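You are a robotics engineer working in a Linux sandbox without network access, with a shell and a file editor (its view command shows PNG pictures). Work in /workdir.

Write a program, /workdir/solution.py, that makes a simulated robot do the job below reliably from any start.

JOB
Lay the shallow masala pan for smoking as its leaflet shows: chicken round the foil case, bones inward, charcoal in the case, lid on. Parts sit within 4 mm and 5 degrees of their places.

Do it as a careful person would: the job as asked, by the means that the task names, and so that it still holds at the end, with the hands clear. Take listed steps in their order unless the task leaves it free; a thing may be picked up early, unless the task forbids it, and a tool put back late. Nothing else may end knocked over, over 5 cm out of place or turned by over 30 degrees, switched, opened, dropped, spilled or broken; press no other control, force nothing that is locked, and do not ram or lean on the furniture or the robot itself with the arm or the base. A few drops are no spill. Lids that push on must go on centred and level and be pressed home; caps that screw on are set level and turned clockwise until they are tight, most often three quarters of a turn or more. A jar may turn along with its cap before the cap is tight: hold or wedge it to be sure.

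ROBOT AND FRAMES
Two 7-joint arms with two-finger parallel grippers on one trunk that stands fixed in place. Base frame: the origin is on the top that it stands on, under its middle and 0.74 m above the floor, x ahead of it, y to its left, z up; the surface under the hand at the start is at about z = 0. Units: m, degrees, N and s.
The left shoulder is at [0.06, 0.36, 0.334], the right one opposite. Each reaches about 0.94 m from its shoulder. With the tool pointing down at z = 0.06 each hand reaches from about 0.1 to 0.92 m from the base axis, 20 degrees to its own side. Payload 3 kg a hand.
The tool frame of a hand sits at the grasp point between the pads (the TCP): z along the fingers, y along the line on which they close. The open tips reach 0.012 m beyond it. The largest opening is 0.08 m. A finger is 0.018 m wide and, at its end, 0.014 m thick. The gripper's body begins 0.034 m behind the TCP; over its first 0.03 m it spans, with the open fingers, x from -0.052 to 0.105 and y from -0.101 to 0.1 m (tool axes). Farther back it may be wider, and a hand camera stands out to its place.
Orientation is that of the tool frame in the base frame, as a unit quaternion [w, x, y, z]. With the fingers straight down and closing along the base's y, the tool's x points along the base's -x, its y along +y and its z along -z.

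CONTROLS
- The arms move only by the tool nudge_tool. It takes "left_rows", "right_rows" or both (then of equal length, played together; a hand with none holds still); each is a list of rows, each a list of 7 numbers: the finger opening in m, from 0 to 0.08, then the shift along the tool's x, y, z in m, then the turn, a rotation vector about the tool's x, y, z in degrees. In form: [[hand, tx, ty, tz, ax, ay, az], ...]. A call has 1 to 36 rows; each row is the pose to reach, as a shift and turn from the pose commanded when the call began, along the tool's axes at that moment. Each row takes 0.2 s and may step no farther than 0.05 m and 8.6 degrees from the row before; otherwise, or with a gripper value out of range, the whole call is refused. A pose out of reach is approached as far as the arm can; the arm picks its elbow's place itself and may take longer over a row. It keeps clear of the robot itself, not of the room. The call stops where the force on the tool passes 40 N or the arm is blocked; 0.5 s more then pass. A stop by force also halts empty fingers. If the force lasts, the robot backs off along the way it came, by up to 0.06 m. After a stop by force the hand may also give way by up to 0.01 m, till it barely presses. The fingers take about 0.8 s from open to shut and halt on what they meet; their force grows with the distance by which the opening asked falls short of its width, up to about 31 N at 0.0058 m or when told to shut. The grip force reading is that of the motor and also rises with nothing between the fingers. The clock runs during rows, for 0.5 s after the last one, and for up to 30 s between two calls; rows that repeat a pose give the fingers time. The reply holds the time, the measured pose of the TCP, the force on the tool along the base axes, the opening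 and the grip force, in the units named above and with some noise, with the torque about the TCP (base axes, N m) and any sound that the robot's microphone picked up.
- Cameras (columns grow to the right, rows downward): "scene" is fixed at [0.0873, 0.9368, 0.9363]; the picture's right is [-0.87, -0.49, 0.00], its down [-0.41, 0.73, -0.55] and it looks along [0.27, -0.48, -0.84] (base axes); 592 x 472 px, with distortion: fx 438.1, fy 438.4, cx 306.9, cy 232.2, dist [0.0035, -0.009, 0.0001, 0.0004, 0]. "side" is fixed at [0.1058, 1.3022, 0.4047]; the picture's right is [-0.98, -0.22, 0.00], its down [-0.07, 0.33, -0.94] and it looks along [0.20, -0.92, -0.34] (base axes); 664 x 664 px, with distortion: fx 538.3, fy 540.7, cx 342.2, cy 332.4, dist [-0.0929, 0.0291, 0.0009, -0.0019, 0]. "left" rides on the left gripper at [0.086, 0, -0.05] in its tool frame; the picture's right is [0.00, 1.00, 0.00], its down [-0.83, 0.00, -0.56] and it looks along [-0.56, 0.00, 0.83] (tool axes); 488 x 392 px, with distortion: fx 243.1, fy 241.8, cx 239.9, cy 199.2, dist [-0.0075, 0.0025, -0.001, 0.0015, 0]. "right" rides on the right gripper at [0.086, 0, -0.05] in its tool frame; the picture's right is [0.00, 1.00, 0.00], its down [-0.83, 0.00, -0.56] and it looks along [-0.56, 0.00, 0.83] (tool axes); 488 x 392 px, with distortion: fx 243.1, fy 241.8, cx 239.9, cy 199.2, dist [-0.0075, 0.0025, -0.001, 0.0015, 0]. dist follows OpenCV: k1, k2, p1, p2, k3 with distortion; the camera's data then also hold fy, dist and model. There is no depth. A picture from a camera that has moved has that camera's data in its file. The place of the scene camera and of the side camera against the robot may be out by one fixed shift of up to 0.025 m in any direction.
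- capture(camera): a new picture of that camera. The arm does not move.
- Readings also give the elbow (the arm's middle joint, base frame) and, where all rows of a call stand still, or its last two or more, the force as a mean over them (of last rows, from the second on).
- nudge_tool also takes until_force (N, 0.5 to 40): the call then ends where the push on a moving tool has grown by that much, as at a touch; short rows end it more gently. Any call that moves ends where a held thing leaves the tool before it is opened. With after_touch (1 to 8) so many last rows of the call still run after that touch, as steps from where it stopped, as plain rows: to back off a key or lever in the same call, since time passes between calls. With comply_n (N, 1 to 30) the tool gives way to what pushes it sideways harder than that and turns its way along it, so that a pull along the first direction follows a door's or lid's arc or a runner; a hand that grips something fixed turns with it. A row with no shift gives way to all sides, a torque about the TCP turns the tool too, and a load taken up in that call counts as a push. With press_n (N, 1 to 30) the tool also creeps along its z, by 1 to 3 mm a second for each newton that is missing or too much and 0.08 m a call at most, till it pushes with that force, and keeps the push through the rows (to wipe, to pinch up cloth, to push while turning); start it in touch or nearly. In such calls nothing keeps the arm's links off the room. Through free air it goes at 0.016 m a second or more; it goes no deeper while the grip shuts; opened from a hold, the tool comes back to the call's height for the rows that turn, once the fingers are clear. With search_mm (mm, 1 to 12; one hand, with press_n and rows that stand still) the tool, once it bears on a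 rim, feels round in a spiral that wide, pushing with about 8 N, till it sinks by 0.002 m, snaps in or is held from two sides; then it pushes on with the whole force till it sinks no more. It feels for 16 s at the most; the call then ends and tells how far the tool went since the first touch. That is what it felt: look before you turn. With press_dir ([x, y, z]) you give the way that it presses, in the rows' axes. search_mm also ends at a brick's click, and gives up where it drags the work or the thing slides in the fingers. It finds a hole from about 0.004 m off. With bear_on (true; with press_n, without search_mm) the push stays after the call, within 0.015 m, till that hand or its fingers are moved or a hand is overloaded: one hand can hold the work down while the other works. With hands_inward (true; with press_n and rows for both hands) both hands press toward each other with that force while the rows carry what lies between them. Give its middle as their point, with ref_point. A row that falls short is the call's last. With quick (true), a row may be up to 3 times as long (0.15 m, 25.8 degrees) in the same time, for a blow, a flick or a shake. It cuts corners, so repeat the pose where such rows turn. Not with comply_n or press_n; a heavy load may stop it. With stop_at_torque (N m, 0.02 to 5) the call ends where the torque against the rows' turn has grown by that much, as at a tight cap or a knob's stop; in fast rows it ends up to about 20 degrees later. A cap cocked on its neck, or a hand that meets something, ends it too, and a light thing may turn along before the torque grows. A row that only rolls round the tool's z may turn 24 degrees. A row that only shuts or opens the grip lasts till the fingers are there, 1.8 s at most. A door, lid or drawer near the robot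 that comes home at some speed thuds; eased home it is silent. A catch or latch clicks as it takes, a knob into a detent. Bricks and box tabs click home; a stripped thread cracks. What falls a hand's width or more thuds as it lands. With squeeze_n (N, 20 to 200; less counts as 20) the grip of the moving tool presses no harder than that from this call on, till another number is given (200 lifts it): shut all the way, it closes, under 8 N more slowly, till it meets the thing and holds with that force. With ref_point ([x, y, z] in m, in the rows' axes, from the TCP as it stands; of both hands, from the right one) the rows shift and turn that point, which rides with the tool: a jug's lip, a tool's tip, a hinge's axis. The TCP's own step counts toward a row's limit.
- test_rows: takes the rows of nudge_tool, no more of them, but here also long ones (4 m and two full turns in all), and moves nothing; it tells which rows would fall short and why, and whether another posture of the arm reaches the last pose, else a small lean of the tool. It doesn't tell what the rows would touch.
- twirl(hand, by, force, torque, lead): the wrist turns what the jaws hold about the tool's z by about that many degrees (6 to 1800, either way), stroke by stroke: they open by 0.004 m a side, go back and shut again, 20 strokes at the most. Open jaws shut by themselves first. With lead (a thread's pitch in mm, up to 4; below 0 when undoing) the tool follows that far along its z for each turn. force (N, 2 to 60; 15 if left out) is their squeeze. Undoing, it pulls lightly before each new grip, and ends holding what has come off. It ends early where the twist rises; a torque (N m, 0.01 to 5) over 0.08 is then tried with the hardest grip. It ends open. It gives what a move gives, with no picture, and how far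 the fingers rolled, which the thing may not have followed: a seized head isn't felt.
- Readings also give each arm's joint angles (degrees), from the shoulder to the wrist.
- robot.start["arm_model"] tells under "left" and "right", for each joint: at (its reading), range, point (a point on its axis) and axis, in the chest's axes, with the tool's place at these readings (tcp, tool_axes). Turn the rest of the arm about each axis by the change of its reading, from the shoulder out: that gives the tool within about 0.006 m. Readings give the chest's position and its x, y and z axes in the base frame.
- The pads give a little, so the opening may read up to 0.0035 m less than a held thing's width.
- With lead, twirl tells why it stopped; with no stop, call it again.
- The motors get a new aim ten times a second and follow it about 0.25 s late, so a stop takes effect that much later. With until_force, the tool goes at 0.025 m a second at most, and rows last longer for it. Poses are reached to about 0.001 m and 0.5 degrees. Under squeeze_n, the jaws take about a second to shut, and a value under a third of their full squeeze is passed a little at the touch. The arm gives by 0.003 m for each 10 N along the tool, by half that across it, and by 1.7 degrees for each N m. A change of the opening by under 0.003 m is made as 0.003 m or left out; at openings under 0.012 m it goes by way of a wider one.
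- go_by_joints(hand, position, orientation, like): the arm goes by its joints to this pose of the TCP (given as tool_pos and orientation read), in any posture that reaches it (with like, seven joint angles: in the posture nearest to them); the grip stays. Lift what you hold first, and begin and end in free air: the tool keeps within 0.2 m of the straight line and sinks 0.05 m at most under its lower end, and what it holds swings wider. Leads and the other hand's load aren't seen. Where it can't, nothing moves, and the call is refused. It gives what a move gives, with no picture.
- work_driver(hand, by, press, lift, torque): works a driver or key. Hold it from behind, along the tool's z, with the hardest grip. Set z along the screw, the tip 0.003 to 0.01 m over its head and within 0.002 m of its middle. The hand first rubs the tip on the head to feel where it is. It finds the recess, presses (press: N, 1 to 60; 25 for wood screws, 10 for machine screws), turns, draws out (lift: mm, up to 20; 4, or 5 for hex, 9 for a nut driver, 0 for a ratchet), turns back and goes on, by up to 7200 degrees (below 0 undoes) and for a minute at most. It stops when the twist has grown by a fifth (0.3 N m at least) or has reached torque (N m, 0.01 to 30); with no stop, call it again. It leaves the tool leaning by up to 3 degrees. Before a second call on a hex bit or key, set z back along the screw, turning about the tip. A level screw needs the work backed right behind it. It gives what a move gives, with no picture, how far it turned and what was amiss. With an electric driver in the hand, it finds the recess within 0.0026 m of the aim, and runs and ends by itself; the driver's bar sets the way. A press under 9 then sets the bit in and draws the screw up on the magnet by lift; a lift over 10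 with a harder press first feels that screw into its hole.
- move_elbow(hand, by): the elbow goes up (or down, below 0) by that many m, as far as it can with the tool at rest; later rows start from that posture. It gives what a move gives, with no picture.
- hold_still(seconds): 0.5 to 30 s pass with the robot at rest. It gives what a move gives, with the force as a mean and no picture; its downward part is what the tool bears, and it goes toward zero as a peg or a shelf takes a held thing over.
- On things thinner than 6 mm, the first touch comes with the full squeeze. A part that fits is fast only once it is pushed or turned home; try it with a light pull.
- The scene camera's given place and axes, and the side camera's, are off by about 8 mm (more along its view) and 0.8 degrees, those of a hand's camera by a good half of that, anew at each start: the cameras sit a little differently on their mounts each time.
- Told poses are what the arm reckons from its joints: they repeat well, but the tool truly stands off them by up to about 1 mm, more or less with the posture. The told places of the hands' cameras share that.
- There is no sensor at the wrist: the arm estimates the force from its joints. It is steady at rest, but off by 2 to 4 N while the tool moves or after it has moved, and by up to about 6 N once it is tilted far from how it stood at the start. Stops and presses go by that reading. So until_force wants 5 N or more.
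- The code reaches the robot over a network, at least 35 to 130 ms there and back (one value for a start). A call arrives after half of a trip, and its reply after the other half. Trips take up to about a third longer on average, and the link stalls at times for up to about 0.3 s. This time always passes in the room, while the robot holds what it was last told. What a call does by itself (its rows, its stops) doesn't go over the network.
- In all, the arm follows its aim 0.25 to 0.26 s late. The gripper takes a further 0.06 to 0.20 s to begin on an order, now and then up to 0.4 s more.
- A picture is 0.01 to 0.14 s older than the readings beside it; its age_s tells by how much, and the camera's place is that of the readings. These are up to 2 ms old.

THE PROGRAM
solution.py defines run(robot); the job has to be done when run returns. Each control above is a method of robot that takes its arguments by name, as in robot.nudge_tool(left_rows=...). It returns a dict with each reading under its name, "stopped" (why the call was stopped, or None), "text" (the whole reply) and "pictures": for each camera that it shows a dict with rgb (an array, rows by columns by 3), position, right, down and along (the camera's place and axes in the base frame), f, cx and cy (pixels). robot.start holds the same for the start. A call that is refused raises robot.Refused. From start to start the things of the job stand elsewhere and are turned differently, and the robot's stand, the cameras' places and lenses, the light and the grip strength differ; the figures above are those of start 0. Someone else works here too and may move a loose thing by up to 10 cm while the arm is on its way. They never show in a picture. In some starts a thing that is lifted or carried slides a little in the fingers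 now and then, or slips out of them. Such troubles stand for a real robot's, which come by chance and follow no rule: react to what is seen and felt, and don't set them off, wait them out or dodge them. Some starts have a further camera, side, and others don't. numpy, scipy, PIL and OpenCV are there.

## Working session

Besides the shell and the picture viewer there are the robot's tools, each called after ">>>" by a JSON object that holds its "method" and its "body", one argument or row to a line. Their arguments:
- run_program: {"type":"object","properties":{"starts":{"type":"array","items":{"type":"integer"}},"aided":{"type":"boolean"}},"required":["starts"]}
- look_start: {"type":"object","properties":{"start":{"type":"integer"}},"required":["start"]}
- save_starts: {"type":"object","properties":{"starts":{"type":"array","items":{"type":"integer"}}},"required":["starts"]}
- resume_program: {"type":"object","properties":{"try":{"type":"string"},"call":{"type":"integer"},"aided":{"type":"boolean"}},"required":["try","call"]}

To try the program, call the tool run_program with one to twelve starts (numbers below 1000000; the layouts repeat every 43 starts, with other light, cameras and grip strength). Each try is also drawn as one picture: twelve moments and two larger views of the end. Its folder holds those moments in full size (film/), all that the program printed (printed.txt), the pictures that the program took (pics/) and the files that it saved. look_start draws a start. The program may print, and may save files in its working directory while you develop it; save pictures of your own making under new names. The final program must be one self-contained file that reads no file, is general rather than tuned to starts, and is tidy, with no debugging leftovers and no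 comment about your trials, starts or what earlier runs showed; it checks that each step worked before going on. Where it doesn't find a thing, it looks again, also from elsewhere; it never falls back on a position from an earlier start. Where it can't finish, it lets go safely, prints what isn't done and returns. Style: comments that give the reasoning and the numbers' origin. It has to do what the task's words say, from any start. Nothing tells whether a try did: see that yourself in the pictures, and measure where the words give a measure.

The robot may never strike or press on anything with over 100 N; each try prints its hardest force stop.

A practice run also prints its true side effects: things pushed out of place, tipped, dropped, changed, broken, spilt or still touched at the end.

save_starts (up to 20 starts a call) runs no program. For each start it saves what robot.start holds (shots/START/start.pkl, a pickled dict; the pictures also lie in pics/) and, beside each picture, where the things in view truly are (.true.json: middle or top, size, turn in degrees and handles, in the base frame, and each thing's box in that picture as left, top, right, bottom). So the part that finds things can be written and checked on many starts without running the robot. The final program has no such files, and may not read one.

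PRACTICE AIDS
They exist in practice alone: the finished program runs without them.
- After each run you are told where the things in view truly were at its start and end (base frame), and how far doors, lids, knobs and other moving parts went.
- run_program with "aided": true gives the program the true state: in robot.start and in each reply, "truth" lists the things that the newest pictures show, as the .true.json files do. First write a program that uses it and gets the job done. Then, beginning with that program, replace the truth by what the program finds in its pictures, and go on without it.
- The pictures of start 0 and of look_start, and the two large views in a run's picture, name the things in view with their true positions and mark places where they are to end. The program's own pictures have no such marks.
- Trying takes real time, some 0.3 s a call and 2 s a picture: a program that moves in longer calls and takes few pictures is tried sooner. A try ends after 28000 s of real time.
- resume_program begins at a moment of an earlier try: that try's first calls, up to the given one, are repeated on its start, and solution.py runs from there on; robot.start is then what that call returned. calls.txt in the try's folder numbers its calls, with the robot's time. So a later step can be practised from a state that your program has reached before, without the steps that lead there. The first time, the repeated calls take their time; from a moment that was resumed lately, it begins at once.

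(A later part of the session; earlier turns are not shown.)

```bash
cd /workdir && cat src/30_picture.py src/31_shapes.py
```

```text
# ---------------------------------------------------------------- pictures

def sample(image, pixels):
    """The image at pixels (n, m, 2), interpolated; zero outside."""
    return cv2.remap(image, pixels.astype(np.float32), None, cv2.INTER_LINEAR)


def hand_in_view(tool, width):
    """Corners of the gripper's body and of its fingers' tips and roots, with a millimetre to spare."""
    body = [(x, y, z) for x in (0, 0.033) for y in (-0.06, 0.06) for z in (-0.034, -0.05)]
    fingers = [[(x, side * (width / 2 + y), z) for x in (-0.0095, 0.0095) for y, z in profile]
               for side in (-1, 1)
               for profile in ([(0.0, 0.0105), (0.0135, 0.0105), (0.018, -0.01), (0.0, -0.01)],
                               [(0.007, -0.008), (0.018, -0.008), (0.032, -0.05), (0.015, -0.05)])]
    return [tool(corners) for corners in [body, *fingers]]


class Picture:
    """A picture with its camera. mount is the camera's true pose in its told one."""

    def __init__(self, data, mount=Pose(), hand=()):
        self.rgb = np.asarray(data["rgb"], np.float32)
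        self.told = Pose(data["position"], np.array([data["right"], data["down"], data["along"]]).T)
        self.pose = self.told @ mount
        self.K = np.array([[data["f"], 0, data["cx"]], [0, data.get("fy", data["f"]), data["cy"]], [0, 0, 1]])
        self.dist = np.array(data.get("dist", [0.0] * 5), float)
        self.hand = self.mask(hand)
        self.clear = np.pad(1 - self.hand[3:-3, 3:-3], 3)

    def mask(self, parts):
        """1 where any of these convex parts shows."""
        mask = np.zeros(self.rgb.shape[:2], np.float32)
        for part in parts:
            corners = cv2.convexHull(np.clip(self.project(part), -5000, 5000).astype(np.float32))
            cv2.fillConvexPoly(mask, np.round(corners * 16).astype(np.int32), 1, shift=4)
        return mask

    def project(self, points):
        """Pixels (..., 2) of points in the base frame; far outside for those behind or beside it."""
        local = self.pose.inv()(points)
        x, y = np.moveaxis(local[..., :2] / np.maximum(local[..., 2:], 1e-4), -1, 0)
        k1, k2, p1, p2, k3 = self.dist
        r2 = np.minimum(x * x + y * y, 2.0)
        gain = 1 + r2 * (k1 + r2 * (k2 + r2 * k3))
        x, y = (x * gain + 2 * p1 * x * y + p2 * (r2 + 2 * x * x),
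                y * gain + 2 * p2 * x * y + p1 * (r2 + 2 * y * y))
        return np.stack([x * self.K[0, 0] + self.K[0, 2], y * self.K[1, 1] + self.K[1, 2]], -1)

    def rays(self, pixels):
        """Unit directions (n, 3) of pixels, in the camera's own axes."""
        plane = cv2.undistortPoints(np.asarray(pixels, float).reshape(-1, 1, 2), self.K, self.dist)[:, 0]
        rays = np.c_[plane, np.ones(len(plane))]
        return rays / np.linalg.norm(rays, axis=1, keepdims=True)

    def at(self, image, points):
        """An image of this picture's size at points (n, 3) of the base frame."""
        return sample(image, self.project(points)[:, None])[:, 0]

    def sees(self, points):
        """Which points lie in the picture and not behind the hand."""
        return self.at(self.clear, points) > 0.99

    @cached_property
    def edges(self):
        """Each edge's direction as (cos 2a, sin 2a), scaled by how it stands out nearby.

        So a faint edge in the hand's shadow counts about as much as a bright one. Red against
        blue is a fourth channel: it marks the marinade's border, and no shadow changes it.
        """
        logs = np.log(cv2.GaussianBlur(self.rgb, (0, 0), 0.8) + 12)
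        gy, gx = np.gradient(np.dstack([logs, 1.5 * (logs[..., 0] - logs[..., 2])]), axis=(0, 1))
        strength = np.sqrt((gx * gx + gy * gy).sum(2))
        scale = strength * (cv2.GaussianBlur(strength, (0, 0), 3) + np.median(strength)) + 1e-9
        return np.dstack([(gx * gx - gy * gy).sum(2), 2 * (gx * gy).sum(2)]) * (self.clear / scale)[..., None]


def on_level(camera, rays, z):
    rays = rays @ camera.R.T
    return camera.p + rays * (z - camera.p[2]) / np.minimum(rays[:, 2:], -1e-3)


class Shape:
    """A thing's looks in its own frame: convex parts, and closed lines that show as edges."""

    def __init__(self, parts=(), lines=()):
        self.parts, self.lines = list(parts), list(lines)
        self.size = np.abs(np.vstack(self.parts + self.lines)[:, :2]).max()

    @cached_property
    def points(self):
        """Points all over it, some 4 mm apart."""
        cloud = [(part[:, None] + part) / 2 for part in self.parts]
        cloud += [np.linspace(line, np.roll(line, -1, 0), 60) for line in self.lines]
        return thinned(np.vstack([points.reshape(-1, 3) for points in cloud]), 0.004)

    def outline(self, picture, pose):
        """Points on the outline in this picture, and the edge's direction at each as in Picture.edges."""
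        hulls = [part[cv2.convexHull(picture.project(pose(part)).astype(np.float32), returnPoints=False)[:, 0]]
                 for part in self.parts]
        points, angles = [], []
        for loop in hulls + self.lines:
            sides = np.diff(picture.project(pose(np.vstack([loop, loop[:1]]))), axis=0)
            run = np.r_[0, np.cumsum(np.minimum(np.hypot(*sides.T), 300))]
            at = np.interp(np.linspace(0, run[-1], int(min(run[-1] / 1.5, 150)), endpoint=False), run, range(len(run)))
            i = at.astype(int)
            points.append(loop[i] + (np.roll(loop, -1, 0) - loop)[i] * (at - i)[:, None])
            angles.append(2 * np.arctan2(sides[i, 0], -sides[i, 1]))
        points, angles = np.vstack(points), np.concatenate(angles)
        shown = picture.sees(pose(points))
        if len(self.parts) > 1:
            inner = cv2.erode(picture.mask([pose(part) for part in self.parts]), np.ones((3, 3)))
            shown &= picture.at(inner, pose(points)) < 0.5
        return points[shown], np.c_[np.cos(angles), np.sin(angles)][shown]

    def match(self, pictures, pose, steps=np.zeros((1, 6)), blur=0.0):
        """How well the outline lies on edges, for the pose nudged by each step.

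        About 1 where the thing is, about 0 elsewhere. blur (m) widens the edges.
        """
        turns = (Rotation.from_rotvec(steps[:, 3:]).as_matrix() @ pose.R).transpose(0, 2, 1)
        total, count = np.zeros(len(steps)), 0
        for picture in pictures:
            points, directions = self.outline(picture, pose)
            sigma = blur * picture.K[0, 0] / np.linalg.norm(pose.p - picture.pose.p)
            edges = cv2.GaussianBlur(picture.edges, (0, 0), sigma) if sigma > 0.7 else picture.edges
            for some in np.array_split(np.arange(len(steps)), len(steps) // 2000 + 1) if len(points) else ():
                placed = points @ turns[some] + (pose.p + steps[some, :3])[:, None]
                total[some] += (sample(edges, picture.project(placed)) * directions).sum((1, 2))
            count += len(points)
        return total / max(count, 30)

    def fit(self, pictures, pose, ways, rounds=4):
        """The best match, and its pose, within some steps (k, 6) each way of the given pose."""
        travels = np.linalg.norm(ways[:, :3], axis=1) + 0.7 * self.size * np.linalg.norm(ways[:, 3:], axis=1)
        most, least = (8, 3) if len(ways) < 4 else (4, 2)
        counts = np.clip(travels / 0.0015, least, most).astype(int)
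        ways, blur = ways / counts[:, None], 0.35 * (travels / counts).max()
        for _ in range(rounds):
            steps = np.stack(np.meshgrid(*[np.arange(-n, n + 1) for n in counts]), -1).reshape(-1, len(ways)) @ ways
            matches = self.match(pictures, pose, steps, blur)
            pose = pose.nudged(steps[np.argmax(matches)])
            ways, blur, counts = ways / 2.5, blur / 2.5, [least] * len(ways)
        return float(matches.max()), pose


def sliding(shift, degrees=0.0, lift=0.0):
    """The ways in which a thing on a level surface may be off."""
    ways = np.diag([shift, shift, lift, 0, 0, np.radians(degrees)])
    return ways[ways.any(1)]


# ---------------------------------------------------------------- the things' shapes

def lofted(sections):
    """Convex parts between elliptic sections along x: (x, middle y, middle z, half y, half z) in mm."""
    ring = circle(1, 0, 16)[:, [2, 0, 1]]
    rings = [([x, y, z] + ring * [0, ry, rz]) / 1000 for x, y, z, ry, rz in sections]
    return [np.vstack(pair) for pair in zip(rings, rings[1:])]


def tube(radius, path):
    ball = radius * np.vstack([circle(np.cos(a), np.sin(a), 12) for a in np.radians([-70, -35, 0, 35, 70])])
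    return [np.vstack([ball + a, ball + b]) for a, b in zip(path, path[1:])]


# Measured from the things' silhouettes, in mm about the middle of each.
# A drumstick lies along x with its bone toward -x.
DRUMSTICK = Shape(lofted([
    (-38.3, 0.6, -7.5, 3.5, 3.4), (-36.5, 0.6, -7.3, 6.6, 6.0), (-32, 0.7, -7, 8.9, 7.4), (-26, 0.6, -7, 6.7, 6.0),
    (-21, -0.2, -6.1, 4.8, 4.6), (-12, -1.2, -4, 9.1, 8.4), (0, 0.2, -3.1, 14.4, 11.6), (10, -0.2, -0.8, 15.2, 16.2),
    (18, 0.1, -0.3, 17.7, 15.4), (26, -0.1, -1.8, 15.3, 13.3), (32, -0.5, -1.3, 11.6, 10.2),
    (36, -0.8, -0.7, 7.1, 5.0), (38.7, -0.5, -1.1, 1.7, 0.8)]))
CHUNK = Shape([np.array([
    (24.1, -2.5, -10.4), (-22.8, 9.9, 9.5), (-18.3, -18.6, 5.2), (-9.8, 17.1, -13.7), (1.2, 5.8, 16.7),
    (-24, -4.1, -11.8), (11, -17.8, 1.1), (18.4, 15.3, 4.5), (2, -7.9, -15.5), (-20.1, -13.5, 11.8),
    (-12.8, 19.5, 0.9), (-20.9, 16.9, -9.8), (18.8, 16.6, -14), (16.2, -12.5, -16.1), (-23.9, -10.1, 2.5),
    (-15.5, -13.5, -15.6), (-24.6, 11.4, -11), (-17, -10, 13.7), (3.2, -17.7, -12.2), (-5.1, 14.6, 12),
    (18.8, -9.6, 9.5), (20.9, 10.5, 0.8)]) / 1000])
# The charcoal as it is to stand, its long side upright.
CHARCOAL = Shape([np.array([
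    (12.8, 11.8, 16.5), (-13.7, 8.8, -16.9), (-14, -7.6, 17), (13.2, -2.1, -15.6), (13.1, -10.4, 16.4),
    (-12.3, -11.1, 0.9), (-3.2, 11.9, 16.1), (13, 10.5, -1.7), (8.1, -8.5, -4), (-13.2, 6.2, 4.8),
    (-0.8, -9.6, -16.2), (12.5, 7.4, -16.9), (-3, 4.4, 17.7), (12.6, -6.7, 0.4), (8.7, 12.4, -0.8),
    (12.9, 11.1, -13.1), (-13.3, 11.7, -7.9), (1.9, -11.5, 16.2)]) / 1000])
# The round things count from the middle of their foot.
CASE = Shape(lines=[circle(0.032, 0.028, 60), circle(0.0205, 0.003, 60)])
LID = Shape(lines=[circle(0.125, 0.009, 120), circle(0.112, 0.013, 120), circle(0.0185, 0.056, 30)])
RIM_RADIUS, RIM_HEIGHT = 0.120, 0.0732      # the inner edge of the pan's bright rim
RIM = Shape(lines=[circle(RIM_RADIUS, RIM_HEIGHT, 150)])
HANDLES = Shape([part * [side, 1, 1] for side in (-1, 1) for part in tube(0.0055, [
    (0.126, 0.0352, 0.057), (0.149, 0.0322, 0.057), (0.158, 0.027, 0.057), (0.1615, 0.016, 0.057),
    (0.1615, -0.016, 0.057), (0.158, -0.027, 0.057), (0.149, -0.0322, 0.057), (0.126, -0.0352, 0.057)])])
TRAY = Shape(lines=[np.vstack([np.roll(circle(0.012, 0.011, 24), -6 * i, 0)[:7] + (0.142 * x, 0.0995 * y, 0)
                               for i, (x, y) in enumerate([(1, 1), (-1, 1), (-1, -1), (1, -1)])])])
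LEAFLET = Shape(lines=[np.array([(0, -0.21, 0.002), (0, 0.21, 0.002), (0.153, 0.21, 0.265), (0.153, -0.21, 0.265)])])


# ---------------------------------------------------------------- the pan's rim as a gauge

def rim_rays(picture, middle, reach):
    """Rays to where the pan's dark inside meets its bright rim, sought so far (m) about a guess."""
    offsets = np.arange(-reach, reach, 0.0002)
    points = np.r_[middle[:2], RIM_HEIGHT] + circle(1, 0, 120)[:, None] * (RIM_RADIUS + offsets)[:, None]
    pixels = picture.project(points)
    # Masala and marinade have next to no blue; steel has.
    blue = ndimage.gaussian_filter1d(sample(np.ascontiguousarray(picture.rgb[..., 2]), pixels), 2, axis=1)
    rise = np.gradient(blue, axis=1) / (np.minimum.accumulate(blue, axis=1) + 25)
    # The first steep rise outward: the rim's outer edge may rise again to a bright top.
    steep = (rise > 0.5 * rise.max(1, keepdims=True)) & (rise >= np.roll(rise, -1, 1)) & (rise >= np.roll(rise, 1, 1))
    found = pixels[np.arange(len(pixels)), steep.argmax(1)]
    good = sample(picture.clear, pixels).all(1) & (blue.max(1) > 1.8 * blue.min(1) + 8)
    return picture.rays(found[good]) if good.any() else np.zeros((0, 3))


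def rim_misfit(camera, rays, middle):
    """How far the rays pass the rim, in pixels or thereabouts."""
    points = on_level(camera, rays, RIM_HEIGHT)
    return (np.hypot(*(points[:, :2] - middle).T) - RIM_RADIUS) * 240 / np.linalg.norm(points - camera.p, axis=1)


def calibrate(pictures, middle):
    """The camera's mount and the pan's middle, from pictures of the rim taken from several sides."""
    unknowns = np.r_[np.zeros(6), middle[:2]]
    for reach in (0.02, 0.006, 0.003):
        for picture in pictures:
            picture.pose = picture.told @ Pose().nudged(unknowns[:6])
        rays = [rim_rays(picture, unknowns[6:], reach) for picture in pictures]

        def misfit(x):
            mount = Pose().nudged(x[:6])
            # The mount is said to be off by some 4 mm and 0.4 degrees.
            return np.concatenate([rim_misfit(p.told @ mount, r, x[6:]) for p, r in zip(pictures, rays)]
                                  + [x[:6] / [0.003, 0.003, 0.006, 0.005, 0.005, 0.005]])
        result = least_squares(misfit, unknowns, loss="soft_l1", f_scale=0.3, x_scale=0.001)
        unknowns = result.x
    if np.median(np.abs(result.fun)) > 0.5:
        raise Setback("the pictures of the pan don't agree")
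    return Pose().nudged(unknowns[:6]), unknowns[6:]
```

```bash
cd /workdir && cat src/32_spotting.py src/40_things.py
```

```text
# ---------------------------------------------------------------- spotting things in a picture

def patch(picture, middle, reach, spacing):
    """Points (n, m, 3) round a middle, and which of them show and are within reach on the top."""
    x, y = np.meshgrid(*[np.arange(-reach, reach, spacing)] * 2)
    grid = middle + np.dstack([x, y, 0 * x])
    shown = sample(picture.clear, picture.project(grid)) > 0
    return grid, shown & (np.hypot(x, y) < reach) & (grid[..., 0] > 0.03) & (grid[..., 0] < WALL_X)


def peaks(values, least, apart):
    """Where a map has its separate maxima above a least value, the highest first."""
    rows, columns = np.nonzero((values == ndimage.maximum_filter(values, 2 * apart + 1)) & (values > least))
    kept = []
    for spot in sorted(zip(rows, columns), key=lambda spot: -values[spot]):
        if all(np.hypot(*np.subtract(spot, other)) > apart for other in kept):
            kept.append(spot)
    return kept


def best_first(fits):
    return sorted(fits, key=lambda fit: -fit[0])


def sweep(shape, picture, middle, reach, rests, turn=0, spacing=0.004):
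    """Matches and poses, the best first, of a shape anywhere within reach of a middle.

    rests are the ways in which it may lie there; turn is the step between the headings
    to try, or 0 for a round thing.
    """
    poses = [flat(*middle, yaw) @ rest for rest in rests for yaw in range(0, 360, turn or 360)]
    grid, inside = patch(picture, middle, reach, spacing)
    steps = np.pad(grid[inside] - middle, ((0, 0), (0, 3)))
    matches = np.zeros((*inside.shape, len(poses)), np.float32)
    for i, pose in enumerate(poses):
        matches[inside, i] = shape.match([picture], pose, steps, 0.35 * spacing)
    # The coarse grid can't tell a thing from its likeness turned about, so several ways are refined.
    matches = ndimage.maximum_filter(matches, (3, 3, 1))
    return best_first(
        best_first(shape.fit([picture], poses[i].shifted(grid[spot] - middle), sliding(2 * spacing, 0.7 * turn), 3)
                   for i in np.argsort(-matches[spot])[:4])[0]
        for spot in peaks(ndimage.gaussian_filter(matches.max(2), 0.7), 0.1, 5)[:20])


def dark_spots(picture, middle, reach):
    """The contrasts and places of black things about 0.03 across."""
    grid, inside = patch(picture, middle, reach, 0.002)
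    brightness = ndimage.uniform_filter(sample(picture.rgb.max(2), picture.project(grid)), 5) + 5
    # Two thirds of the surroundings must be brighter: that rules out the corners of larger dark things.
    around = [np.roll(brightness, step[:2].round().astype(int), (0, 1)) for step in circle(15, 0, 12)]
    contrast = np.sort(around, axis=0)[4] / brightness * ndimage.binary_erosion(inside, iterations=5)
    return [(contrast[spot], Pose(grid[spot])) for spot in peaks(contrast, 1.6, 12)]


def leaflets(pictures):
    """The poses of the leaflets along the wall: the middle of each one's lower edge."""
    ways = np.array([[0.03, 0, 0, 0, 0, 0], [0, 0.03, 0, 0, 0, 0], [0, 0, 0, 0, 0, np.radians(5)]])
    found = []
    for match, pose in best_first(LEAFLET.fit(pictures, flat(0.53, y, 0), ways) for y in np.arange(-0.7, 1.0, 0.05)):
        if match > 1.0 and all(abs(pose.p[1] - other.p[1]) > 0.42 for other in found):
            found.append(pose)
    return found


# ---------------------------------------------------------------- the things

MASALA, TRAY_FLOOR, CASE_FLOOR = 0.008, 0.004, 0.003    # how high they lift what lies on them

Grip = namedtuple("Grip", "pose width")     # the tool in the thing's frame; the width between the pads


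def resting(shape, turns):
    """The shape turned in each of these ways, with its lowest point at z = 0."""
    return [Pose([0, 0, -(shape.points @ R[2]).min()], R) for R in turns]


class Thing:
    """A loose thing, and where it was last seen."""

    rests = [Pose()]    # the ways in which it may lie on a level surface
    usual = 1           # so many of them come about unless it is dropped
    turn = 0            # degrees between the headings to try in a search; 0 for a round thing
    spacing = 0.004     # and m between the places
    widths = ()         # between the pads, along its x, y and z

    def __init__(self):
        self.pose = None

    @property
    def points(self):
        return self.pose(self.shape.points)

    @property
    def upright(self):
        return self.pose.R[2, 2] > 0.9

    def sweep(self, picture, middle, reach, rests=None):
        return sweep(self.shape, picture, middle, reach, rests or self.rests[:self.usual], self.turn, self.spacing)

    def hints(self, picture, middle):
        """Where it may be in a picture from afar: scores and poses."""
        return self.sweep(picture, middle, 0.5)

    def looks_right(self, picture, pose):
        return True

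    def settlings(self):
        """The poses into which it may settle where it is."""
        return [self.pose]

    def grips(self):
        """The grips by which it can be laid in its place."""
        return []

    def plain_grips(self):
        """Grips across each of its level axes, with the finger tips 3 to 6 mm above what it lies on."""
        point = [*self.pose.p[:2], self.points[:, 2].min() + 0.0185]
        return [Grip(self.pose.inv() @ Pose(point, pointing_down(heading(axis) + side, lean)), width)
                for lean in (0, 20, -20, 35, -35) for axis, width in zip(self.pose.R.T, self.widths)
                if abs(axis[2]) < 0.5 and width < 0.07 for side in (90, -90)]

    def turning_up(self):
        """A grip for a quarter turn that brings its top up (or sideways first), and how it then rests.

        The hand leans over the end that goes up, so that it is clear of the surface before and after.
        """
        rising = self.pose.R[:, 2] if self.pose.R[2, 2] > -0.5 else self.pose.R[:, 0]
        frame = flat(*self.pose.p, heading(rising))
        length, _, height = frame.inv()(self.points).max(0)
        tool = frame @ Pose([length - 0.006, 0, height - 0.0055], pointing_down(180, 54))
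        width = self.widths[np.argmax(np.abs(frame.R[:, 1] @ self.pose.R))]
        turned = rot_y(np.degrees(np.arcsin(rising[2])) - 90) @ frame.R.T @ self.pose.R
        return Grip(self.pose.inv() @ tool, width), resting(self.shape, [turned])[0]


class Pan(Thing):
    name, shape = "pan", RIM

    @property
    def points(self):
        return self.pose(np.vstack([RIM.points, circle(0.127, 0.075, 150), HANDLES.points]))

    def holds(self, point):
        return apart(point, self.pose.p) < RIM_RADIUS


class Tray(Thing):
    name, shape, turn, spacing = "tray", TRAY, 6, 0.012

    def holds(self, point):
        return (np.abs(self.pose.inv()(point)[:2]) < TRAY.points[:, :2].max(0)).all()


class Lid(Thing):
    name, shape, play = "lid", LID, 0.014

    @property
    def points(self):
        return self.pose(np.vstack([LID.points, circle(0.07, 0.03, 60)]))      # with the glass dome

    def grips(self):
        # By the knob. Near the arm's own column, the hand has to lean away from it.
        return [Grip(Pose([0, 0, 0.05], pointing_down(yaw, lean)), 0.037) for lean in (25, 0) for yaw in HEADINGS]


class Case(Thing):
    name, shape, play = "foil case", CASE, 0.012

    def grips(self):
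        # High on its flared wall; among the chicken, only the finger tips reach down to its rim.
        return [Grip(Pose([0, 0, z], pointing_down(yaw, lean)), 0.062)
                for z, lean in ((0.024, 0), (0.026, 20), (0.026, -20), (0.032, 0)) for yaw in HEADINGS]


class Chicken(Thing):
    turn = 15

    def hints(self, picture, middle):
        return []


class Drumstick(Chicken):
    name, shape, play = "drumstick", DRUMSTICK, 0.008
    rests = [Pose([0, 0, 0.0155])]
    widths = (0.078, 0.030, 0.030)

    def grips(self):
        # Upright, the gripper's body would meet the pan's rim, so the hand leans toward the pan's
        # middle. These clear the rim by 6, 4 and 2 mm; the lesser lean is for where the arm needs it.
        return [Grip(Pose([x, 0, 0.004], pointing_down(0, lean)), 0.030)
                for x, lean in ((-0.001, 42), (-0.002, 35), (0.002, 35))]


class Chunk(Chicken):
    name, shape, play = "chunk", CHUNK, 0.006
    rests = resting(CHUNK, [np.eye(3), rot_x(180), rot_x(90), rot_x(-90), rot_y(90), rot_y(-90)])
    widths = (0.047, 0.037, 0.031)

    def grips(self):
        # As for a drumstick; it lies farther out, so it is held nearer to its inner end.
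        return [Grip(Pose([x, 0, 0.005], pointing_down(0, lean)), 0.037) for x, lean in ((-0.008, 42), (-0.010, 35))]


class Charcoal(Thing):
    name, shape, play, turn = "charcoal", CHARCOAL, 0.009, 15
    # Its foot is uneven: it stands either plumb or tipped by 7 degrees toward TIPS.
    TIPS = np.array([0.75, -0.66, 0.0])
    rests = resting(CHARCOAL, [rot_x(92), np.eye(3), rot_vec(np.radians([5.4, 4.3, 0])),
                               rot_x(-90), rot_y(90), rot_y(-90), rot_x(180)])
    usual = 3
    widths = (0.0265, 0.023, 0.034)

    def hints(self, picture, middle):
        return dark_spots(picture, middle + [0, 0, 0.015], 0.5)

    def looks_right(self, picture, pose):
        brightness = picture.rgb.max(2)
        return np.median(picture.at(brightness, pose(0.6 * CHARCOAL.points))) < 0.6 * np.median(brightness)

    def settlings(self):
        if not self.upright:
            return [self.pose]
        return [Pose(self.pose.p, rot_z(self.pose.yaw) @ rest.R) for rest in self.rests[1:3]]

    def grips(self):
        # By its top, so that the finger tips stay above the case's rim.
        return [Grip(Pose([0, -0.002, 0.0235], self.pose.R.T @ pointing_down(self.pose.yaw + side)), 0.026)
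                for side in (90, 270)]


def around(degrees, radius, rest):
    return flat(0, 0, MASALA, degrees) @ Pose([radius, 0, 0]) @ rest


# The leaflet's steps, with the places in its drawing from above (the pan's handles lie along x).
STEPS = ([(Case, Pose([0, 0, MASALA]))]
         + [(Drumstick, around(degrees, 0.0757, Drumstick.rests[0])) for degrees in (10, 130, 250, 50, 170, 290)]
         + [(Chunk, around(degrees, 0.084, Chunk.rests[0])) for degrees in (90, 210, 330)]
         + [(Charcoal, Pose([0, 0, MASALA + CASE_FLOOR]) @ Charcoal.rests[1])])
LID_SEAT = Pose([0, 0, 0.067])
```

```bash
cd /workdir && cat src/41_eyes.py
```

```text
# ---------------------------------------------------------------- looking

HEADINGS = (180, 135, 225, 90, 270, 45, 315, 0)     # of the hand's camera; toward the robot is easiest
OVERVIEWS = ((0.40, 0.30, 0.62), (0.38, 0.70, 0.55), (0.38, -0.10, 0.55))      # places of the camera
FAR = 0.33              # from here a picture shows 0.2 all round, twice as far as a thing may be moved
# The least match of a thing where it is expected, and where it is not. Chicken on masala
# matches from 0.55 up and bare masala below 0.4; all else stands out more.
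SEEN, FOUND = 0.5, 0.8


def easiest(choices, cost, enough=40):
    """The first choice that costs little enough, else the cheapest, and its cost; None if all are impossible."""
    best, least = None, np.inf
    for choice in choices:
        price = cost(choice)
        if price < least:
            best, least = choice, price
        if least < enough:
            break
    return best, least


def viewing(camera, yaw, elevation):
    """The tool pose that has the camera at a place, looking down so steeply away from the heading yaw."""
    axes = pointing_down(yaw, elevation - 56)       # the camera looks in toward the fingers by 34 degrees
    return Pose(camera - axes @ CAMERA_AT, axes)


class Scene:
    """The things of the job, found and followed with the camera on the working hand."""

    def __init__(self, robot, arm):
        self.robot, self.arm = robot, arm
        self.mount = Pose()
        self.pan, self.tray, self.lid, self.case, self.charcoal = Pan(), Tray(), Lid(), Case(), Charcoal()
        self.chicken = [Drumstick() for _ in range(6)] + [Chunk() for _ in range(3)]
        self.things = [self.pan, self.tray, self.lid, self.case, self.charcoal, *self.chicken]

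    # -- what lies where

    def others(self, thing):
        return [other for other in self.things if other is not thing and other.pose is not None]

    def base(self, thing, point):
        """The pan or the tray, if a thing at this point lies on it."""
        for base in (self.pan, self.tray):
            if base.pose is not None and thing not in (self.pan, self.tray, self.lid) and base.holds(point):
                return base
        return None

    def ground(self, thing, point):
        """The point under this one on which a thing would lie."""
        z = {self.pan: MASALA, self.tray: TRAY_FLOOR, None: 0.0}[self.base(thing, point)]
        if self.case in self.others(thing) and apart(point, self.case.pose.p) < 0.025:
            z += CASE_FLOOR
        return np.array([point[0], point[1], z])

    def put(self, thing, pose):
        """Note a thing's pose; what lies on the pan or the tray goes along with it."""
        for other in [other for other in self.others(thing) if self.base(other, other.pose.p) is thing]:
            other.pose = pose @ thing.pose.inv() @ other.pose
        thing.pose = pose

    def is_free(self, thing, pose, picture):
        """Whether a likeness of the thing is neither a drawing on a leaflet nor another thing."""
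        if self.arm.room.hides(pose.p, picture.pose.p):
            return False
        for other in self.others(thing):
            if thing in (self.pan, self.tray, self.lid):
                taken = 0.2 * (other in (self.pan, self.tray, self.lid))
            else:
                taken = {self.pan: 0, self.tray: 0, self.lid: 0.125, self.case: 0.03 * (thing is not self.charcoal)}.get(other, 0.03)
            if apart(pose.p, other.pose.p) < taken:
                return False
        return True

    # -- pictures

    def picture(self):
        data = self.robot.capture(camera=self.arm.side)["pictures"][self.arm.side]
        return Picture(data, self.mount, hand_in_view(self.arm.pose, self.arm.width))

    def look_at(self, point, distance, elevation=80, headings=HEADINGS):
        """A picture of a point from the first of these sides that the arm reaches with ease."""
        views = [viewing(point + rot_z(yaw) @ rot_y(-elevation) @ [distance, 0, 0], yaw, elevation) for yaw in headings]
        view, _ = easiest(views, lambda view: self.arm.effort([view]), 80)
        if view is None:
            raise Setback("there is no view of %s" % np.round(point, 2))
        self.arm.travel([view])
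        return self.picture()

    def look_into_pan(self, distance):
        return [self.look_at(self.pan.pose.p + [0, 0, 0.025], distance, 78, headings)
                for headings in ((180, 150, 210), (90, 270, 60, 300))]

    def overviews(self):
        pictures = []
        for camera in OVERVIEWS:
            self.arm.travel([viewing(camera, 180, 78)])
            pictures.append(self.picture())
        return pictures

    # -- finding

    def survey(self):
        """Calibrate the camera on the pan, then find the leaflets and all the things."""
        overviews = self.overviews()
        self.find(self.pan, overviews)
        pictures = [self.look_at(self.pan.pose.p + rot_z(yaw) @ [-0.03, 0, RIM_HEIGHT], 0.25, 63, (yaw, yaw + 25, yaw - 25))
                    for yaw in (180, 90, 270)]
        self.mount, middle = calibrate(pictures + overviews[:1], self.pan.pose.p)
        for picture in pictures + overviews:
            picture.pose = picture.told @ self.mount
        self.pan.pose = HANDLES.fit(pictures, flat(*middle, 0, self.pan.pose.yaw), sliding(0, 6))[1]
        self.arm.room.leaflets = leaflets(overviews)
        for thing in (self.lid, self.case, self.charcoal):
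            self.find(thing, overviews)
        picture = self.find(self.tray, overviews)
        self.spot(self.chicken, picture, self.tray.pose.p)
        for piece in self.chicken:
            if piece.pose is None:
                self.find(piece)

    def spot(self, things, picture, middle):
        """Give these things the best matches round a point that no other thing has."""
        kinds = {type(thing): thing for thing in things}.values()
        for _, pose, kind in best_first((match, pose, kind) for kind in kinds
                                        for match, pose in kind.sweep(picture, self.ground(kind, middle), 0.2)
                                        if match > FOUND):
            thing = next((thing for thing in things if type(thing) is type(kind) and thing.pose is None), None)
            if thing and self.is_free(thing, pose, picture) and thing.looks_right(picture, pose):
                thing.pose = pose

    def places_to_look(self, thing, last, overviews):
        """Where it was; then where it seems to be from high above; then everywhere."""
        if last is not None:
            yield last.p
        hints = best_first((score, pose) for picture in overviews or self.overviews()
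                           for score, pose in thing.hints(picture, picture.pose.p * [0.9, 1, 0])
                           if self.is_free(thing, pose, picture))
        yield from [pose.p for _, pose in hints[:4]]
        yield from [base.pose.p for base in (self.tray, self.pan) if base.pose is not None]
        yield from [np.array([x, y, 0]) for y in (0.3, 0.55, 0.05, 0.8, -0.2) for x in (0.52, 0.25)]

    def find(self, thing, overviews=None):
        """Look for a thing till it is found; returns the picture that shows it."""
        last = thing.pose
        if last is not None and self.base(thing, last.p):
            self.find(self.base(thing, last.p))      # that may be what was moved
            last = thing.pose
        for point in self.places_to_look(thing, last, overviews):
            try:
                picture = self.look_at(self.ground(thing, point), FAR)
                likely = [pose for match, pose in thing.sweep(picture, self.ground(thing, point), 0.2)
                          if match > SEEN and self.is_free(thing, pose, picture) and thing.looks_right(picture, pose)]
                for pose in likely[:2]:
                    if self.confirm(thing, pose, picture):
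                        return picture
            except Setback:
                continue
        raise Failed("the %s is nowhere to be seen" % thing.name)

    def confirm(self, thing, pose, far):
        """Look from nearer and from the side: only the thing itself matches in both pictures."""
        ground = self.ground(thing, pose.p)
        if thing in (self.pan, self.tray, self.lid):
            pictures = [far] if apart(far.pose.p, ground) < 0.09 else [self.look_at(ground, FAR)]
            match, pose = thing.shape.fit(pictures, pose, sliding(0.02, 4 * (thing is self.tray), 0.02 * (thing is self.pan)))
            if thing is self.pan:
                pose = HANDLES.fit(pictures, flat(*pose.p, thing.pose.yaw if thing.pose else 0), sliding(0, 88), 5)[1].at_height(0)
            elif thing is self.tray:
                # It looks the same turned about: take the heading nearest to the former one.
                pose = min((pose, pose @ flat(0, 0, 0, 180)), key=lambda pose: pose.gap(thing.pose or Pose())[1])
        else:
            near = self.look_at(ground + [0, 0, 0.015], 0.22, 80 if self.pan.holds(ground) else 58)
            fits = []
            for i, rest in enumerate(thing.rests):
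                for _, pose in thing.sweep(near, ground, 0.016, [rest])[:1]:
                    match, pose = thing.shape.fit([near, far], pose, sliding(0.003, 5 * bool(thing.turn)))
                    fits.append((match * (1 if i < thing.usual else 0.88), pose))
            match, pose = best_first(fits + [(0, pose)])[0]
        found = match > (SEEN if thing in self.chicken and self.pan.holds(ground) else FOUND)
        if found:
            self.put(thing, pose)
        return found

    def see(self, thing, pictures, shift, degrees):
        """Refine a thing's pose; it must be about where it is thought to be."""
        ways = sliding(shift, degrees * bool(thing.turn))
        match, pose = best_first(thing.shape.fit(pictures, pose, ways) for pose in thing.settlings())[0]
        if match < SEEN:
            raise Setback("it is not where it was")
        # Seen only from low down, a millimetre of error in height would pass for two along the view.
        sight = pictures[-1].pose.p - pose.p
        along = rot_z(heading(sight))[:, 0]
        thing.pose = pose.shifted(along * (along @ (thing.pose.p - pose.p)) * (sight[2] < 1.2 * along @ sight))

    def check(self, base, picture):
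        """Whether the pan or the tray still stands where it did; if not, it is looked for."""
        match, pose = base.shape.fit([picture], base.pose, sliding(0.008))
        if match > FOUND and apart(pose.p, base.pose.p) < (0.0025 if base is self.pan else 0.008):
            # One picture errs by half a millimetre, so it is weighed against the earlier ones.
            self.put(base, base.pose.shifted(0.4 * (pose.p - base.pose.p)))
            return True
        self.find(base)
        return False
```

```bash
cd /workdir && cat src/42_cook.py src/dev_run.py
```

```text
# ---------------------------------------------------------------- the job

PARKED = Pose([0.20, -0.70, 0.42], pointing_down(90))       # the right hand, out of the left arm's way
HOVER, LOW = 0.10, 0.04     # heights over a grip: clear of all loose things, and for a last look
TOUCH = 7                   # N; the force reading itself wanders by 4
SQUEEZE = 20                # N, the gentlest grip there is


class Cook:
    """Lays the pan with the left hand, which reaches all the things."""

    def __init__(self, robot):
        self.room = Room(robot)
        self.arm = self.room.arms["left"]
        self.scene = Scene(robot, self.arm)
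        self.hold = None        # the held thing's pose in the tool frame
        self.laid = []          # things and their places in the pan
        self.blocked = []       # tool poses on the way to which the hand was held up

    # -- choosing grips and ways

    def opening(self, thing, grip, pose):
        """7 mm to spare at each side, or between laid pieces as much of that as there is room for."""
        for play in (0.014, 0.011):
            if self.hand_gap(thing, pose @ grip.pose, grip.width + play) > 0.004:
                return min(grip.width + play, 0.08)
        return grip.width + thing.play

    def strokes(self, tool):
        """Ways down to a tool pose. By the pan's wall they start farther in, where the arm has more room."""
        inward = (self.scene.pan.pose.p - tool.p) * [1, 1, 0]
        if 0.05 < np.linalg.norm(inward) < RIM_RADIUS:
            inward /= np.linalg.norm(inward)
            return [[tool.shifted(shift * inward + [0, 0, HOVER]), tool.shifted(0.002 * inward + [0, 0, LOW]), tool]
                    for shift in (0.005, 0.05)]
        return [[tool.shifted([0, 0, HOVER]), tool.shifted([0, 0, LOW]), tool]]

    def stroke(self, tool):
        strokes = self.strokes(tool)
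        return len(strokes) > 1 and easiest(strokes, self.arm.effort)[0] or strokes[0]

    def gap(self, thing, centres, radii):
        """The least gap to the other things of balls that come straight down to these centres."""
        points = np.vstack([other.points for other in self.scene.others(thing)])
        points = points[cdist(points[:, :2], centres[:1, :2])[:, 0] < 0.3]
        above = np.maximum(centres[:, 2:] - points[:, 2], 0)
        return (np.hypot(cdist(centres[:, :2], points[:, :2]), above) - radii[:, None]).min(initial=1.0)

    def hand_gap(self, thing, tool, opening):
        """The fingers count as 3 mm thinner: unlike the rest of the hand, they may brush what they pass."""
        balls = hand_balls(opening)
        return self.gap(thing, tool(balls[:, :3]), balls[:, 3] - 0.003 * (balls[:, 2] > -0.03))

    def cost(self, thing, grip, pose):
        """How awkward it is to come down to a grip on a thing in this pose; infinite if it can't be done."""
        tool = pose @ grip.pose
        gap = self.hand_gap(thing, tool, grip.width + thing.play)
        if gap < 0:
            return np.inf
        tried = sum(distance < 0.01 and angle < 5 for distance, angle in map(tool.gap, self.blocked))
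        return (4e6 * max(0, 0.006 - gap) ** 2 + 200 * tried
                + min(self.arm.effort(stroke, NO_LOAD) for stroke in self.strokes(tool)))

    # -- taking and setting down

    def go(self, *poses, **how):
        if not self.arm.move(*poses, **how):
            self.blocked.append(poses[-1])
            raise Setback("the hand was held up")

    def approach(self, thing, grip, onward=()):
        """Come down toward a grip, looking twice on the way; returns the stroke as the thing then lies."""
        arm, scene = self.arm, self.scene
        stroke = self.stroke(thing.pose @ grip.pose)
        hover, low, _ = [thing.pose.inv() @ pose for pose in stroke]
        arm.set_grip(self.opening(thing, grip, thing.pose))
        arm.travel([*stroke, *onward])
        pictures = [scene.picture()]
        scene.see(thing, pictures, 0.008, 10)
        self.go(thing.pose @ low)
        scene.see(thing, pictures + [scene.picture()], 0.004, 6)
        return thing.pose @ hover, thing.pose @ low, thing.pose @ grip.pose

    def take(self, thing, grip, stroke):
        """Go on down, grip the thing and lift it."""
        arm, (hover, low, tool) = self.arm, stroke
        self.go(low)
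        self.go(tool, step=0.005, until_force=TOUCH + 2)
        arm.set_grip(0, squeeze_n=200 if thing is self.scene.lid else SQUEEZE)
        if abs(arm.width - grip.width) > 0.006:
            raise Setback("the fingers closed to %.3f m, not %.3f" % (arm.width, grip.width))
        self.scene.picture()
        self.hold = grip.pose.inv()
        points = thinned(self.hold(thing.shape.points), 0.4 * thing.shape.size)
        arm.load, arm.held_width = np.c_[points, np.full(len(points), 0.003)], arm.width
        self.go(low, hover)

    def set_down(self, thing, base, place):
        """Set the held thing at a place on the pan or the tray, let go, and see where it has come to lie."""
        arm, scene = self.arm, self.scene
        for _ in range(3):
            stroke, before = self.stroke(base.pose @ place @ self.hold.inv()), base.pose
            arm.travel(stroke)
            if scene.check(base, scene.picture()):
                break
        else:
            raise Failed("the %s can't be placed by sight" % base.name)
        hover, low, tool = [base.pose @ before.inv() @ pose for pose in stroke]
        self.go(low, tool.shifted([0, 0, 0.008]))
        arm.move(tool, step=0.002, until_force=TOUCH)
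        if arm.pose.p[2] > tool.p[2] + 0.005:
            raise Setback("something is in the way")
        thing.pose, arm.load = base.pose @ place, NO_LOAD
        arm.set_grip(arm.width + (thing.play if base is scene.pan else 0.012))
        if thing is scene.charcoal and base is scene.pan:
            self.right_charcoal(tool)
            self.go(low, hover, step=0.01)
            pictures = scene.look_into_pan(0.2)     # the case hides its foot from the side
        else:
            self.go(low, step=0.01)
            pictures = [scene.picture()]
            self.go(hover)
            pictures.insert(0, scene.picture())
        scene.see(thing, pictures, 0.005, 8)

    def right_charcoal(self, tool):
        """Let go, it tends to tip; a finger rocks it back past plumb and eases it onto its level foot."""
        centred = tool.shifted([0, 0, 0.0005])
        self.go(centred.shifted(-0.006 * self.scene.charcoal.pose.R @ Charcoal.TIPS), centred, step=0.001)

    def let_go(self):
        """Lower what is held till it is borne, open the fingers and rise clear of the things."""
        arm = self.arm
        if len(arm.load):
            lowest = arm.aim(arm.load[:, :3])[:, 2].min()
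            arm.load = NO_LOAD
            arm.move(arm.aim.shifted([0, 0, -lowest]), step=0.004, until_force=TOUCH)
        if arm.opening == 0:
            arm.set_grip(arm.width + 0.009)
        if arm.aim.p[2] < 0.13:
            arm.move(arm.aim.at_height(0.13), step=0.015)

    # -- laying

    def by_way_of_tray(self, thing, grips, rest, place):
        """Move a thing to a free spot on the tray where it rests so and can be taken on toward its place."""
        tray = self.scene.tray
        priced = [(self.cost(thing, grip, thing.pose), grip) for grip in grips]
        grips = [grip for price, grip in sorted(priced, key=lambda pair: max(pair[0], 60)) if np.isfinite(price)]
        spots = [flat(x, y, TRAY_FLOOR, yaw) @ rest for yaw in (0, 45, -45, 90, -90, 135, -135, 180)
                 for y in (0.055, 0, -0.055) for x in (0, 0.085, -0.085)]
        points = thinned(thing.shape.points, 0.008)

        def cost(choice):
            grip, pose = choice[0], tray.pose @ choice[1]
            if self.gap(thing, pose(points), np.full(len(points), 0.004)) < 0.004:
                return np.inf
            price = self.cost(thing, grip, pose)
            return price + self.choose(thing, place, pose)[1] if np.isfinite(price) else price
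        choice, _ = easiest([(grip, spot) for grip in grips[:3] for spot in spots], cost, 150)
        if choice is None:
            raise Setback("there is no way to take hold of it")
        self.take(thing, choice[0], self.approach(thing, choice[0]))
        self.set_down(thing, tray, choice[1])

    def arrival(self, thing, grip, place):
        """How a thing held so is best set in its place (a round one may be turned), and the cost."""
        places = [place @ flat(0, 0, 0, yaw) for yaw in range(0, 360, 360 if thing.turn else 45)]
        return easiest(places, lambda place: self.cost(thing, grip, self.scene.pan.pose @ place), 20)

    def choose(self, thing, place, pose=None):
        """The best grip for a thing's next move (into its place, or onto its foot first), and the cost."""
        there = copy(thing)
        there.pose = pose or thing.pose

        def cost(grip):
            price = self.cost(thing, grip, there.pose)
            return price + self.arrival(thing, grip, place)[1] if there.upright and np.isfinite(price) else price
        return easiest(there.grips() if there.upright else [there.turning_up()[0]], cost, 60)

    def advance(self, thing, place, share):
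        """One move toward a thing's place: straight there, or to the tray to get a better hold of it."""
        grip, _ = self.choose(thing, place)
        if grip is None or (self.cost(thing, grip, thing.pose) > 150 and not self.scene.pan.holds(thing.pose.p)):
            rest = Pose([0, 0, thing.pose.p[2] - thing.points[:, 2].min()], rot_z(-thing.pose.yaw) @ thing.pose.R)
            self.by_way_of_tray(thing, thing.plain_grips(), rest, place)
        elif not thing.upright:
            self.by_way_of_tray(thing, [grip], thing.turning_up()[1], place)
        else:
            stroke = self.approach(thing, grip)
            if self.sits(thing, place, share):      # it only looked amiss from farther off
                return self.go(stroke[0])
            self.take(thing, grip, stroke)
            self.set_down(thing, self.scene.pan, self.arrival(thing, grip, place)[0])

    def cover(self):
        """Carry the lid level, in straight lines that keep it off the arm's column, and set it on."""
        arm, lid, pan = self.arm, self.scene.lid, self.scene.pan

        def carry(choice):
            grip, place = choice
            start, end = lid.pose @ grip.pose, pan.pose @ place @ grip.pose
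            hover = end.shifted([0, 0, HOVER])
            via = start.at_height(hover.p[2]).toward(hover, 2)[0]
            out = (via.p - arm.shoulder) * [1, 1, 0]
            return [start.shifted([0, 0, HOVER]), via.shifted(out * max(0, 0.33 / np.linalg.norm(out) - 1)), hover, end]

        def cost(choice):
            price = self.cost(lid, choice[0], lid.pose)
            return price + arm.effort([lid.pose.shifted([0, 0, HOVER]) @ choice[0].pose, lid.pose @ choice[0].pose,
                                       *carry(choice)]) if np.isfinite(price) else price
        # The hand turns about as the arm swings round its column.
        swing = heading(pan.pose.p - arm.shoulder) - heading(lid.pose.p - arm.shoulder)
        choice, _ = easiest([(grip, LID_SEAT @ flat(0, 0, 0, share * swing - pan.pose.yaw))
                             for share in (1, 0.5, 0) for grip in lid.grips()], cost, 90)
        if choice is None:
            raise Setback("there is no way to carry it")
        way = carry(choice)
        self.take(lid, choice[0], self.approach(lid, choice[0], way))
        arm.move(*way[1:-1], step=0.02)
        self.set_down(lid, pan, choice[1])

    def sits(self, thing, place, share):
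        """Whether a thing was last seen within this share of the 4 mm and 5 degrees allowed."""
        distance, angle = thing.pose.gap(self.scene.pan.pose @ place)
        return distance < 0.004 * share and (angle < 5 * share or not thing.turn)

    def lay(self, thing, place):
        """Move a thing till it is seen in its place, with room left for the error of the seeing."""
        for attempt in range(10):
            share = 0.65 if attempt < 3 else 0.85
            try:
                self.cover() if thing is self.scene.lid else self.advance(thing, place, share)
            except Setback as trouble:
                print("%s: %s" % (thing.name, trouble))
                self.let_go()
                self.scene.find(thing)
            if self.sits(thing, place, share):
                return
        raise Failed("the %s is not in its place" % thing.name)

    def inspect(self):
        """See from above that what has been laid still sits, and put right what doesn't."""
        scene = self.scene
        pictures = scene.look_into_pan(0.24)
        if not scene.check(scene.pan, pictures[0]):
            pictures = scene.look_into_pan(0.24)
        amiss = []
        for thing, place in self.laid:
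            last = thing.pose
            try:
                scene.see(thing, pictures, 0.005, 7)
            except Setback:
                scene.find(thing)
            # These pictures are good to 2 mm and 4 degrees; unless they show a change, the close look stands.
            distance, angle = last.gap(thing.pose)
            if distance < 0.002 and angle < 4:
                thing.pose = last
            elif not self.sits(thing, place, 0.75):
                amiss.append((thing, place))
        for thing, place in amiss:
            self.lay(thing, place)

    def work(self):
        scene = self.scene
        self.room.arms["right"].travel([PARKED])
        self.arm.set_grip(0.08)
        scene.survey()
        for kind, place in STEPS:
            waiting = [thing for thing in scene.things if type(thing) is kind and thing not in dict(self.laid)]
            thing = min(waiting, key=lambda thing: self.choose(thing, place)[1])
            if thing is scene.charcoal:
                self.inspect()
            self.lay(thing, place)
            self.laid.append((thing, place))
        self.inspect()
        self.lay(scene.lid, LID_SEAT)


def run(robot):
    cook = Cook(robot)
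    try:
        cook.work()
    except Failed as trouble:
        print("Not done:", trouble)
        cook.let_go()


# ================================================================ development harness (not in the final file)
import pickle, time, traceback, sys
np.set_printoptions(suppress=True, linewidth=220)
LOG = []; STATE = dict(calls=0, truth=[], clock=0, tag='')
def DEV(*a): print("%d %.0fs" % (STATE['calls'], STATE['clock']), *a, file=open("dev.txt", "a"))
class Proxy:
    def __init__(s, robot): s.r = robot; s.start = robot.start; s.Refused = robot.Refused
    def __getattr__(s, name):
        f = getattr(s.r, name)
        def call(**k):
            STATE['calls'] += 1
            try: r = f(**k)
            except s.Refused as e: DEV('   REFUSED', name, str(e)[:200]); raise
            STATE['clock'] = r.get('clock', STATE['clock'])
            if name == 'capture':
                STATE['truth'] = r.get('truth', []); who = [fr.name for fr in traceback.extract_stack() if fr.name in TAGS]
                d = {k_: v for k_, v in dict(COOK[0].arm.reply, **r).items() if k_ != 'pictures'}
                d['pictures'] = {c: dict(p, rgb=cv2.imencode('.png', np.asarray(p['rgb'], np.uint8))[1] if False else None) for c, p in r['pictures'].items()}
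                d['mount'] = (COOK[0].scene.mount.p, COOK[0].scene.mount.R); d['call'] = STATE['calls']
                LOG.append(('/'.join(who), d)); DEV('   picture', len(LOG), '/'.join(who))
            elif name == 'test_rows':
                if 'every row' not in r['text']: DEV('   test', r['text'][:260])
            else:
                side = k.get('hand') or ('left' if 'left_rows' in k else 'right')
                DEV('     ', name[:5], r[side + '_tool_pos'], np.round(r[side + '_joint angles']).astype(int).tolist(), r[side + '_ft_force'], r[side + '_grip_width'], 'STOPPED ' + str(r['stopped']) if r['stopped'] else '', {a: b for a, b in k.items() if a in ('until_force',)} or '', r['text'][r['text'].find('sound'):][:80] if 'sound' in r['text'] else '')
            return r
        return call
TAGS = ('survey', 'find', 'confirm', 'approach', 'take', 'set_down', 'inspect', 'overviews', 'look_into_pan', 'check'); COOK = []
KEY = {'pan': 'masala', 'foil case': 'case', 'chunk': 'thigh'}
def against(thing, pose=None):
    pose = pose or thing.pose
    if pose is None: return 'none'
    T = [t for t in STATE['truth'] if KEY.get(thing.name, thing.name) in t['name']]
    o = '%s yaw %.1f tilt %.0f' % (pose.p.round(4), pose.yaw, np.degrees(np.arccos(min(1, pose.R[2, 2]))))
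    if not T: return o
    t = min(T, key=lambda t: apart(t['centre'], pose.p)); e = (pose.p - t['centre']) * 1000
    return o + ' ERR %.1f %.1f yaw %.1f (true z %.4f tilt %s)' % (e[0], e[1], (pose.yaw - t['yaw'] + 180) % 360 - 180 if thing.turn or thing.name == 'pan' else 0, t['centre'][2], t['tilt'])
def wrap(cls, name, before=None, after=None):
    f = getattr(cls, name)
    def g(self, *a, **k):
        if before: before(self, *a)
        try: r = f(self, *a, **k)
        except Failed as e: DEV('  !!', name, e, 'match %.2f' % STATE.get('match', 0)); raise
        if after: after(self, r, *a)
        return r
    g.__name__ = name; setattr(cls, name, g)
def _fit(s, r, *a): STATE['match'] = r[0]; STATE['fits'] = (STATE.get('fits', []) + [round(r[0], 2)])[-2:]; STATE['fit'] = r[1]
wrap(Shape, 'fit', after=_fit)
wrap(Scene, 'see', after=lambda s, r, t, *a: DEV('  see', t.name, STATE['fits'][-len(t.settlings()):], against(t)))
wrap(Scene, 'confirm', after=lambda s, r, t, p, *a: DEV('  confirm', t.name, r, STATE['fits'], against(t) if r else against(t, p)))
wrap(Scene, 'check', after=lambda s, r, t, *a: DEV('  check', t.name, r, '%.2f' % STATE['match'], ((STATE['fit'].p - t.pose.p) * 1000).round(1), against(t)))
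wrap(Scene, 'find', before=lambda s, t, *a: DEV(' FIND', t.name))
wrap(Scene, 'spot', after=lambda s, r, ts, *a: [DEV('  spot', t.name, against(t)) for t in ts])
wrap(Scene, 'survey', after=lambda s, r: DEV('SURVEYED mount', (s.mount.p * 1000).round(1), Rotation.from_matrix(s.mount.R).as_rotvec(degrees=True).round(2), 'pan', against(s.pan), 'leaflets', [l.p.round(2) for l in s.arm.room.leaflets]))
def _grip(t, g): w = t.pose @ g.pose; return 'yaw %.0f lean %.0f width %.3f' % (w.yaw, np.degrees(np.arcsin(w.R[2, 0])), g.width)
wrap(Cook, 'take'); wrap(Cook, 'approach', before=lambda s, t, g, *a: DEV(' TAKE', t.name, t.pose.p.round(3), _grip(t, g), 'cost %.0f' % s.cost(t, g, t.pose)))
def _off(s, r, t, base, place):
    e = (base.pose @ place).inv() @ t.pose; o = 'seen %s %s' % ((e.p * 1000).round(1), Rotation.from_matrix(e.R).as_rotvec(degrees=True).round(1))
    T = [u for u in STATE['truth'] if KEY.get(t.name, t.name) in u['name']]; P = [u for u in STATE['truth'] if 'masala' in u['name']]
    if T and P and base is s.scene.pan:
        u = min(T, key=lambda u: apart(u['centre'], t.pose.p)); G = flat(*P[0]['centre'][:2], 0, (P[0]['yaw'] + 90) % 180 - 90) @ place
        o += ' TRUE %s yaw %.0f tilt %s' % ((G.inv()(u['centre']) * 1000).round(1), (u['yaw'] - G.yaw + 180) % 360 - 180 if t.turn else 0, u['tilt'])
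    DEV(' LAID' if base is s.scene.pan else ' STAGED', t.name, o)
wrap(Cook, 'set_down', before=lambda s, t, b, p: DEV(' SET', t.name, b.name, p.p.round(3), round(p.yaw)), after=_off)
wrap(Cook, 'lay', before=lambda s, t, p: DEV('LAY', t.name))
wrap(Cook, 'inspect', before=lambda s: DEV('INSPECT'))
wrap(Cook, 'advance'); wrap(Cook, 'cover')
_init = Cook.__init__
def _init2(s, robot): _init(s, robot); COOK.append(s)
Cook.__init__ = _init2
_run = run
def run(robot):
    t0 = time.time()
    try: _run(Proxy(robot))
    finally: pickle.dump(LOG, open('log.pkl', 'wb')); DEV('END real %.0f cpu %.0f' % (time.time() - t0, time.process_time()))
```

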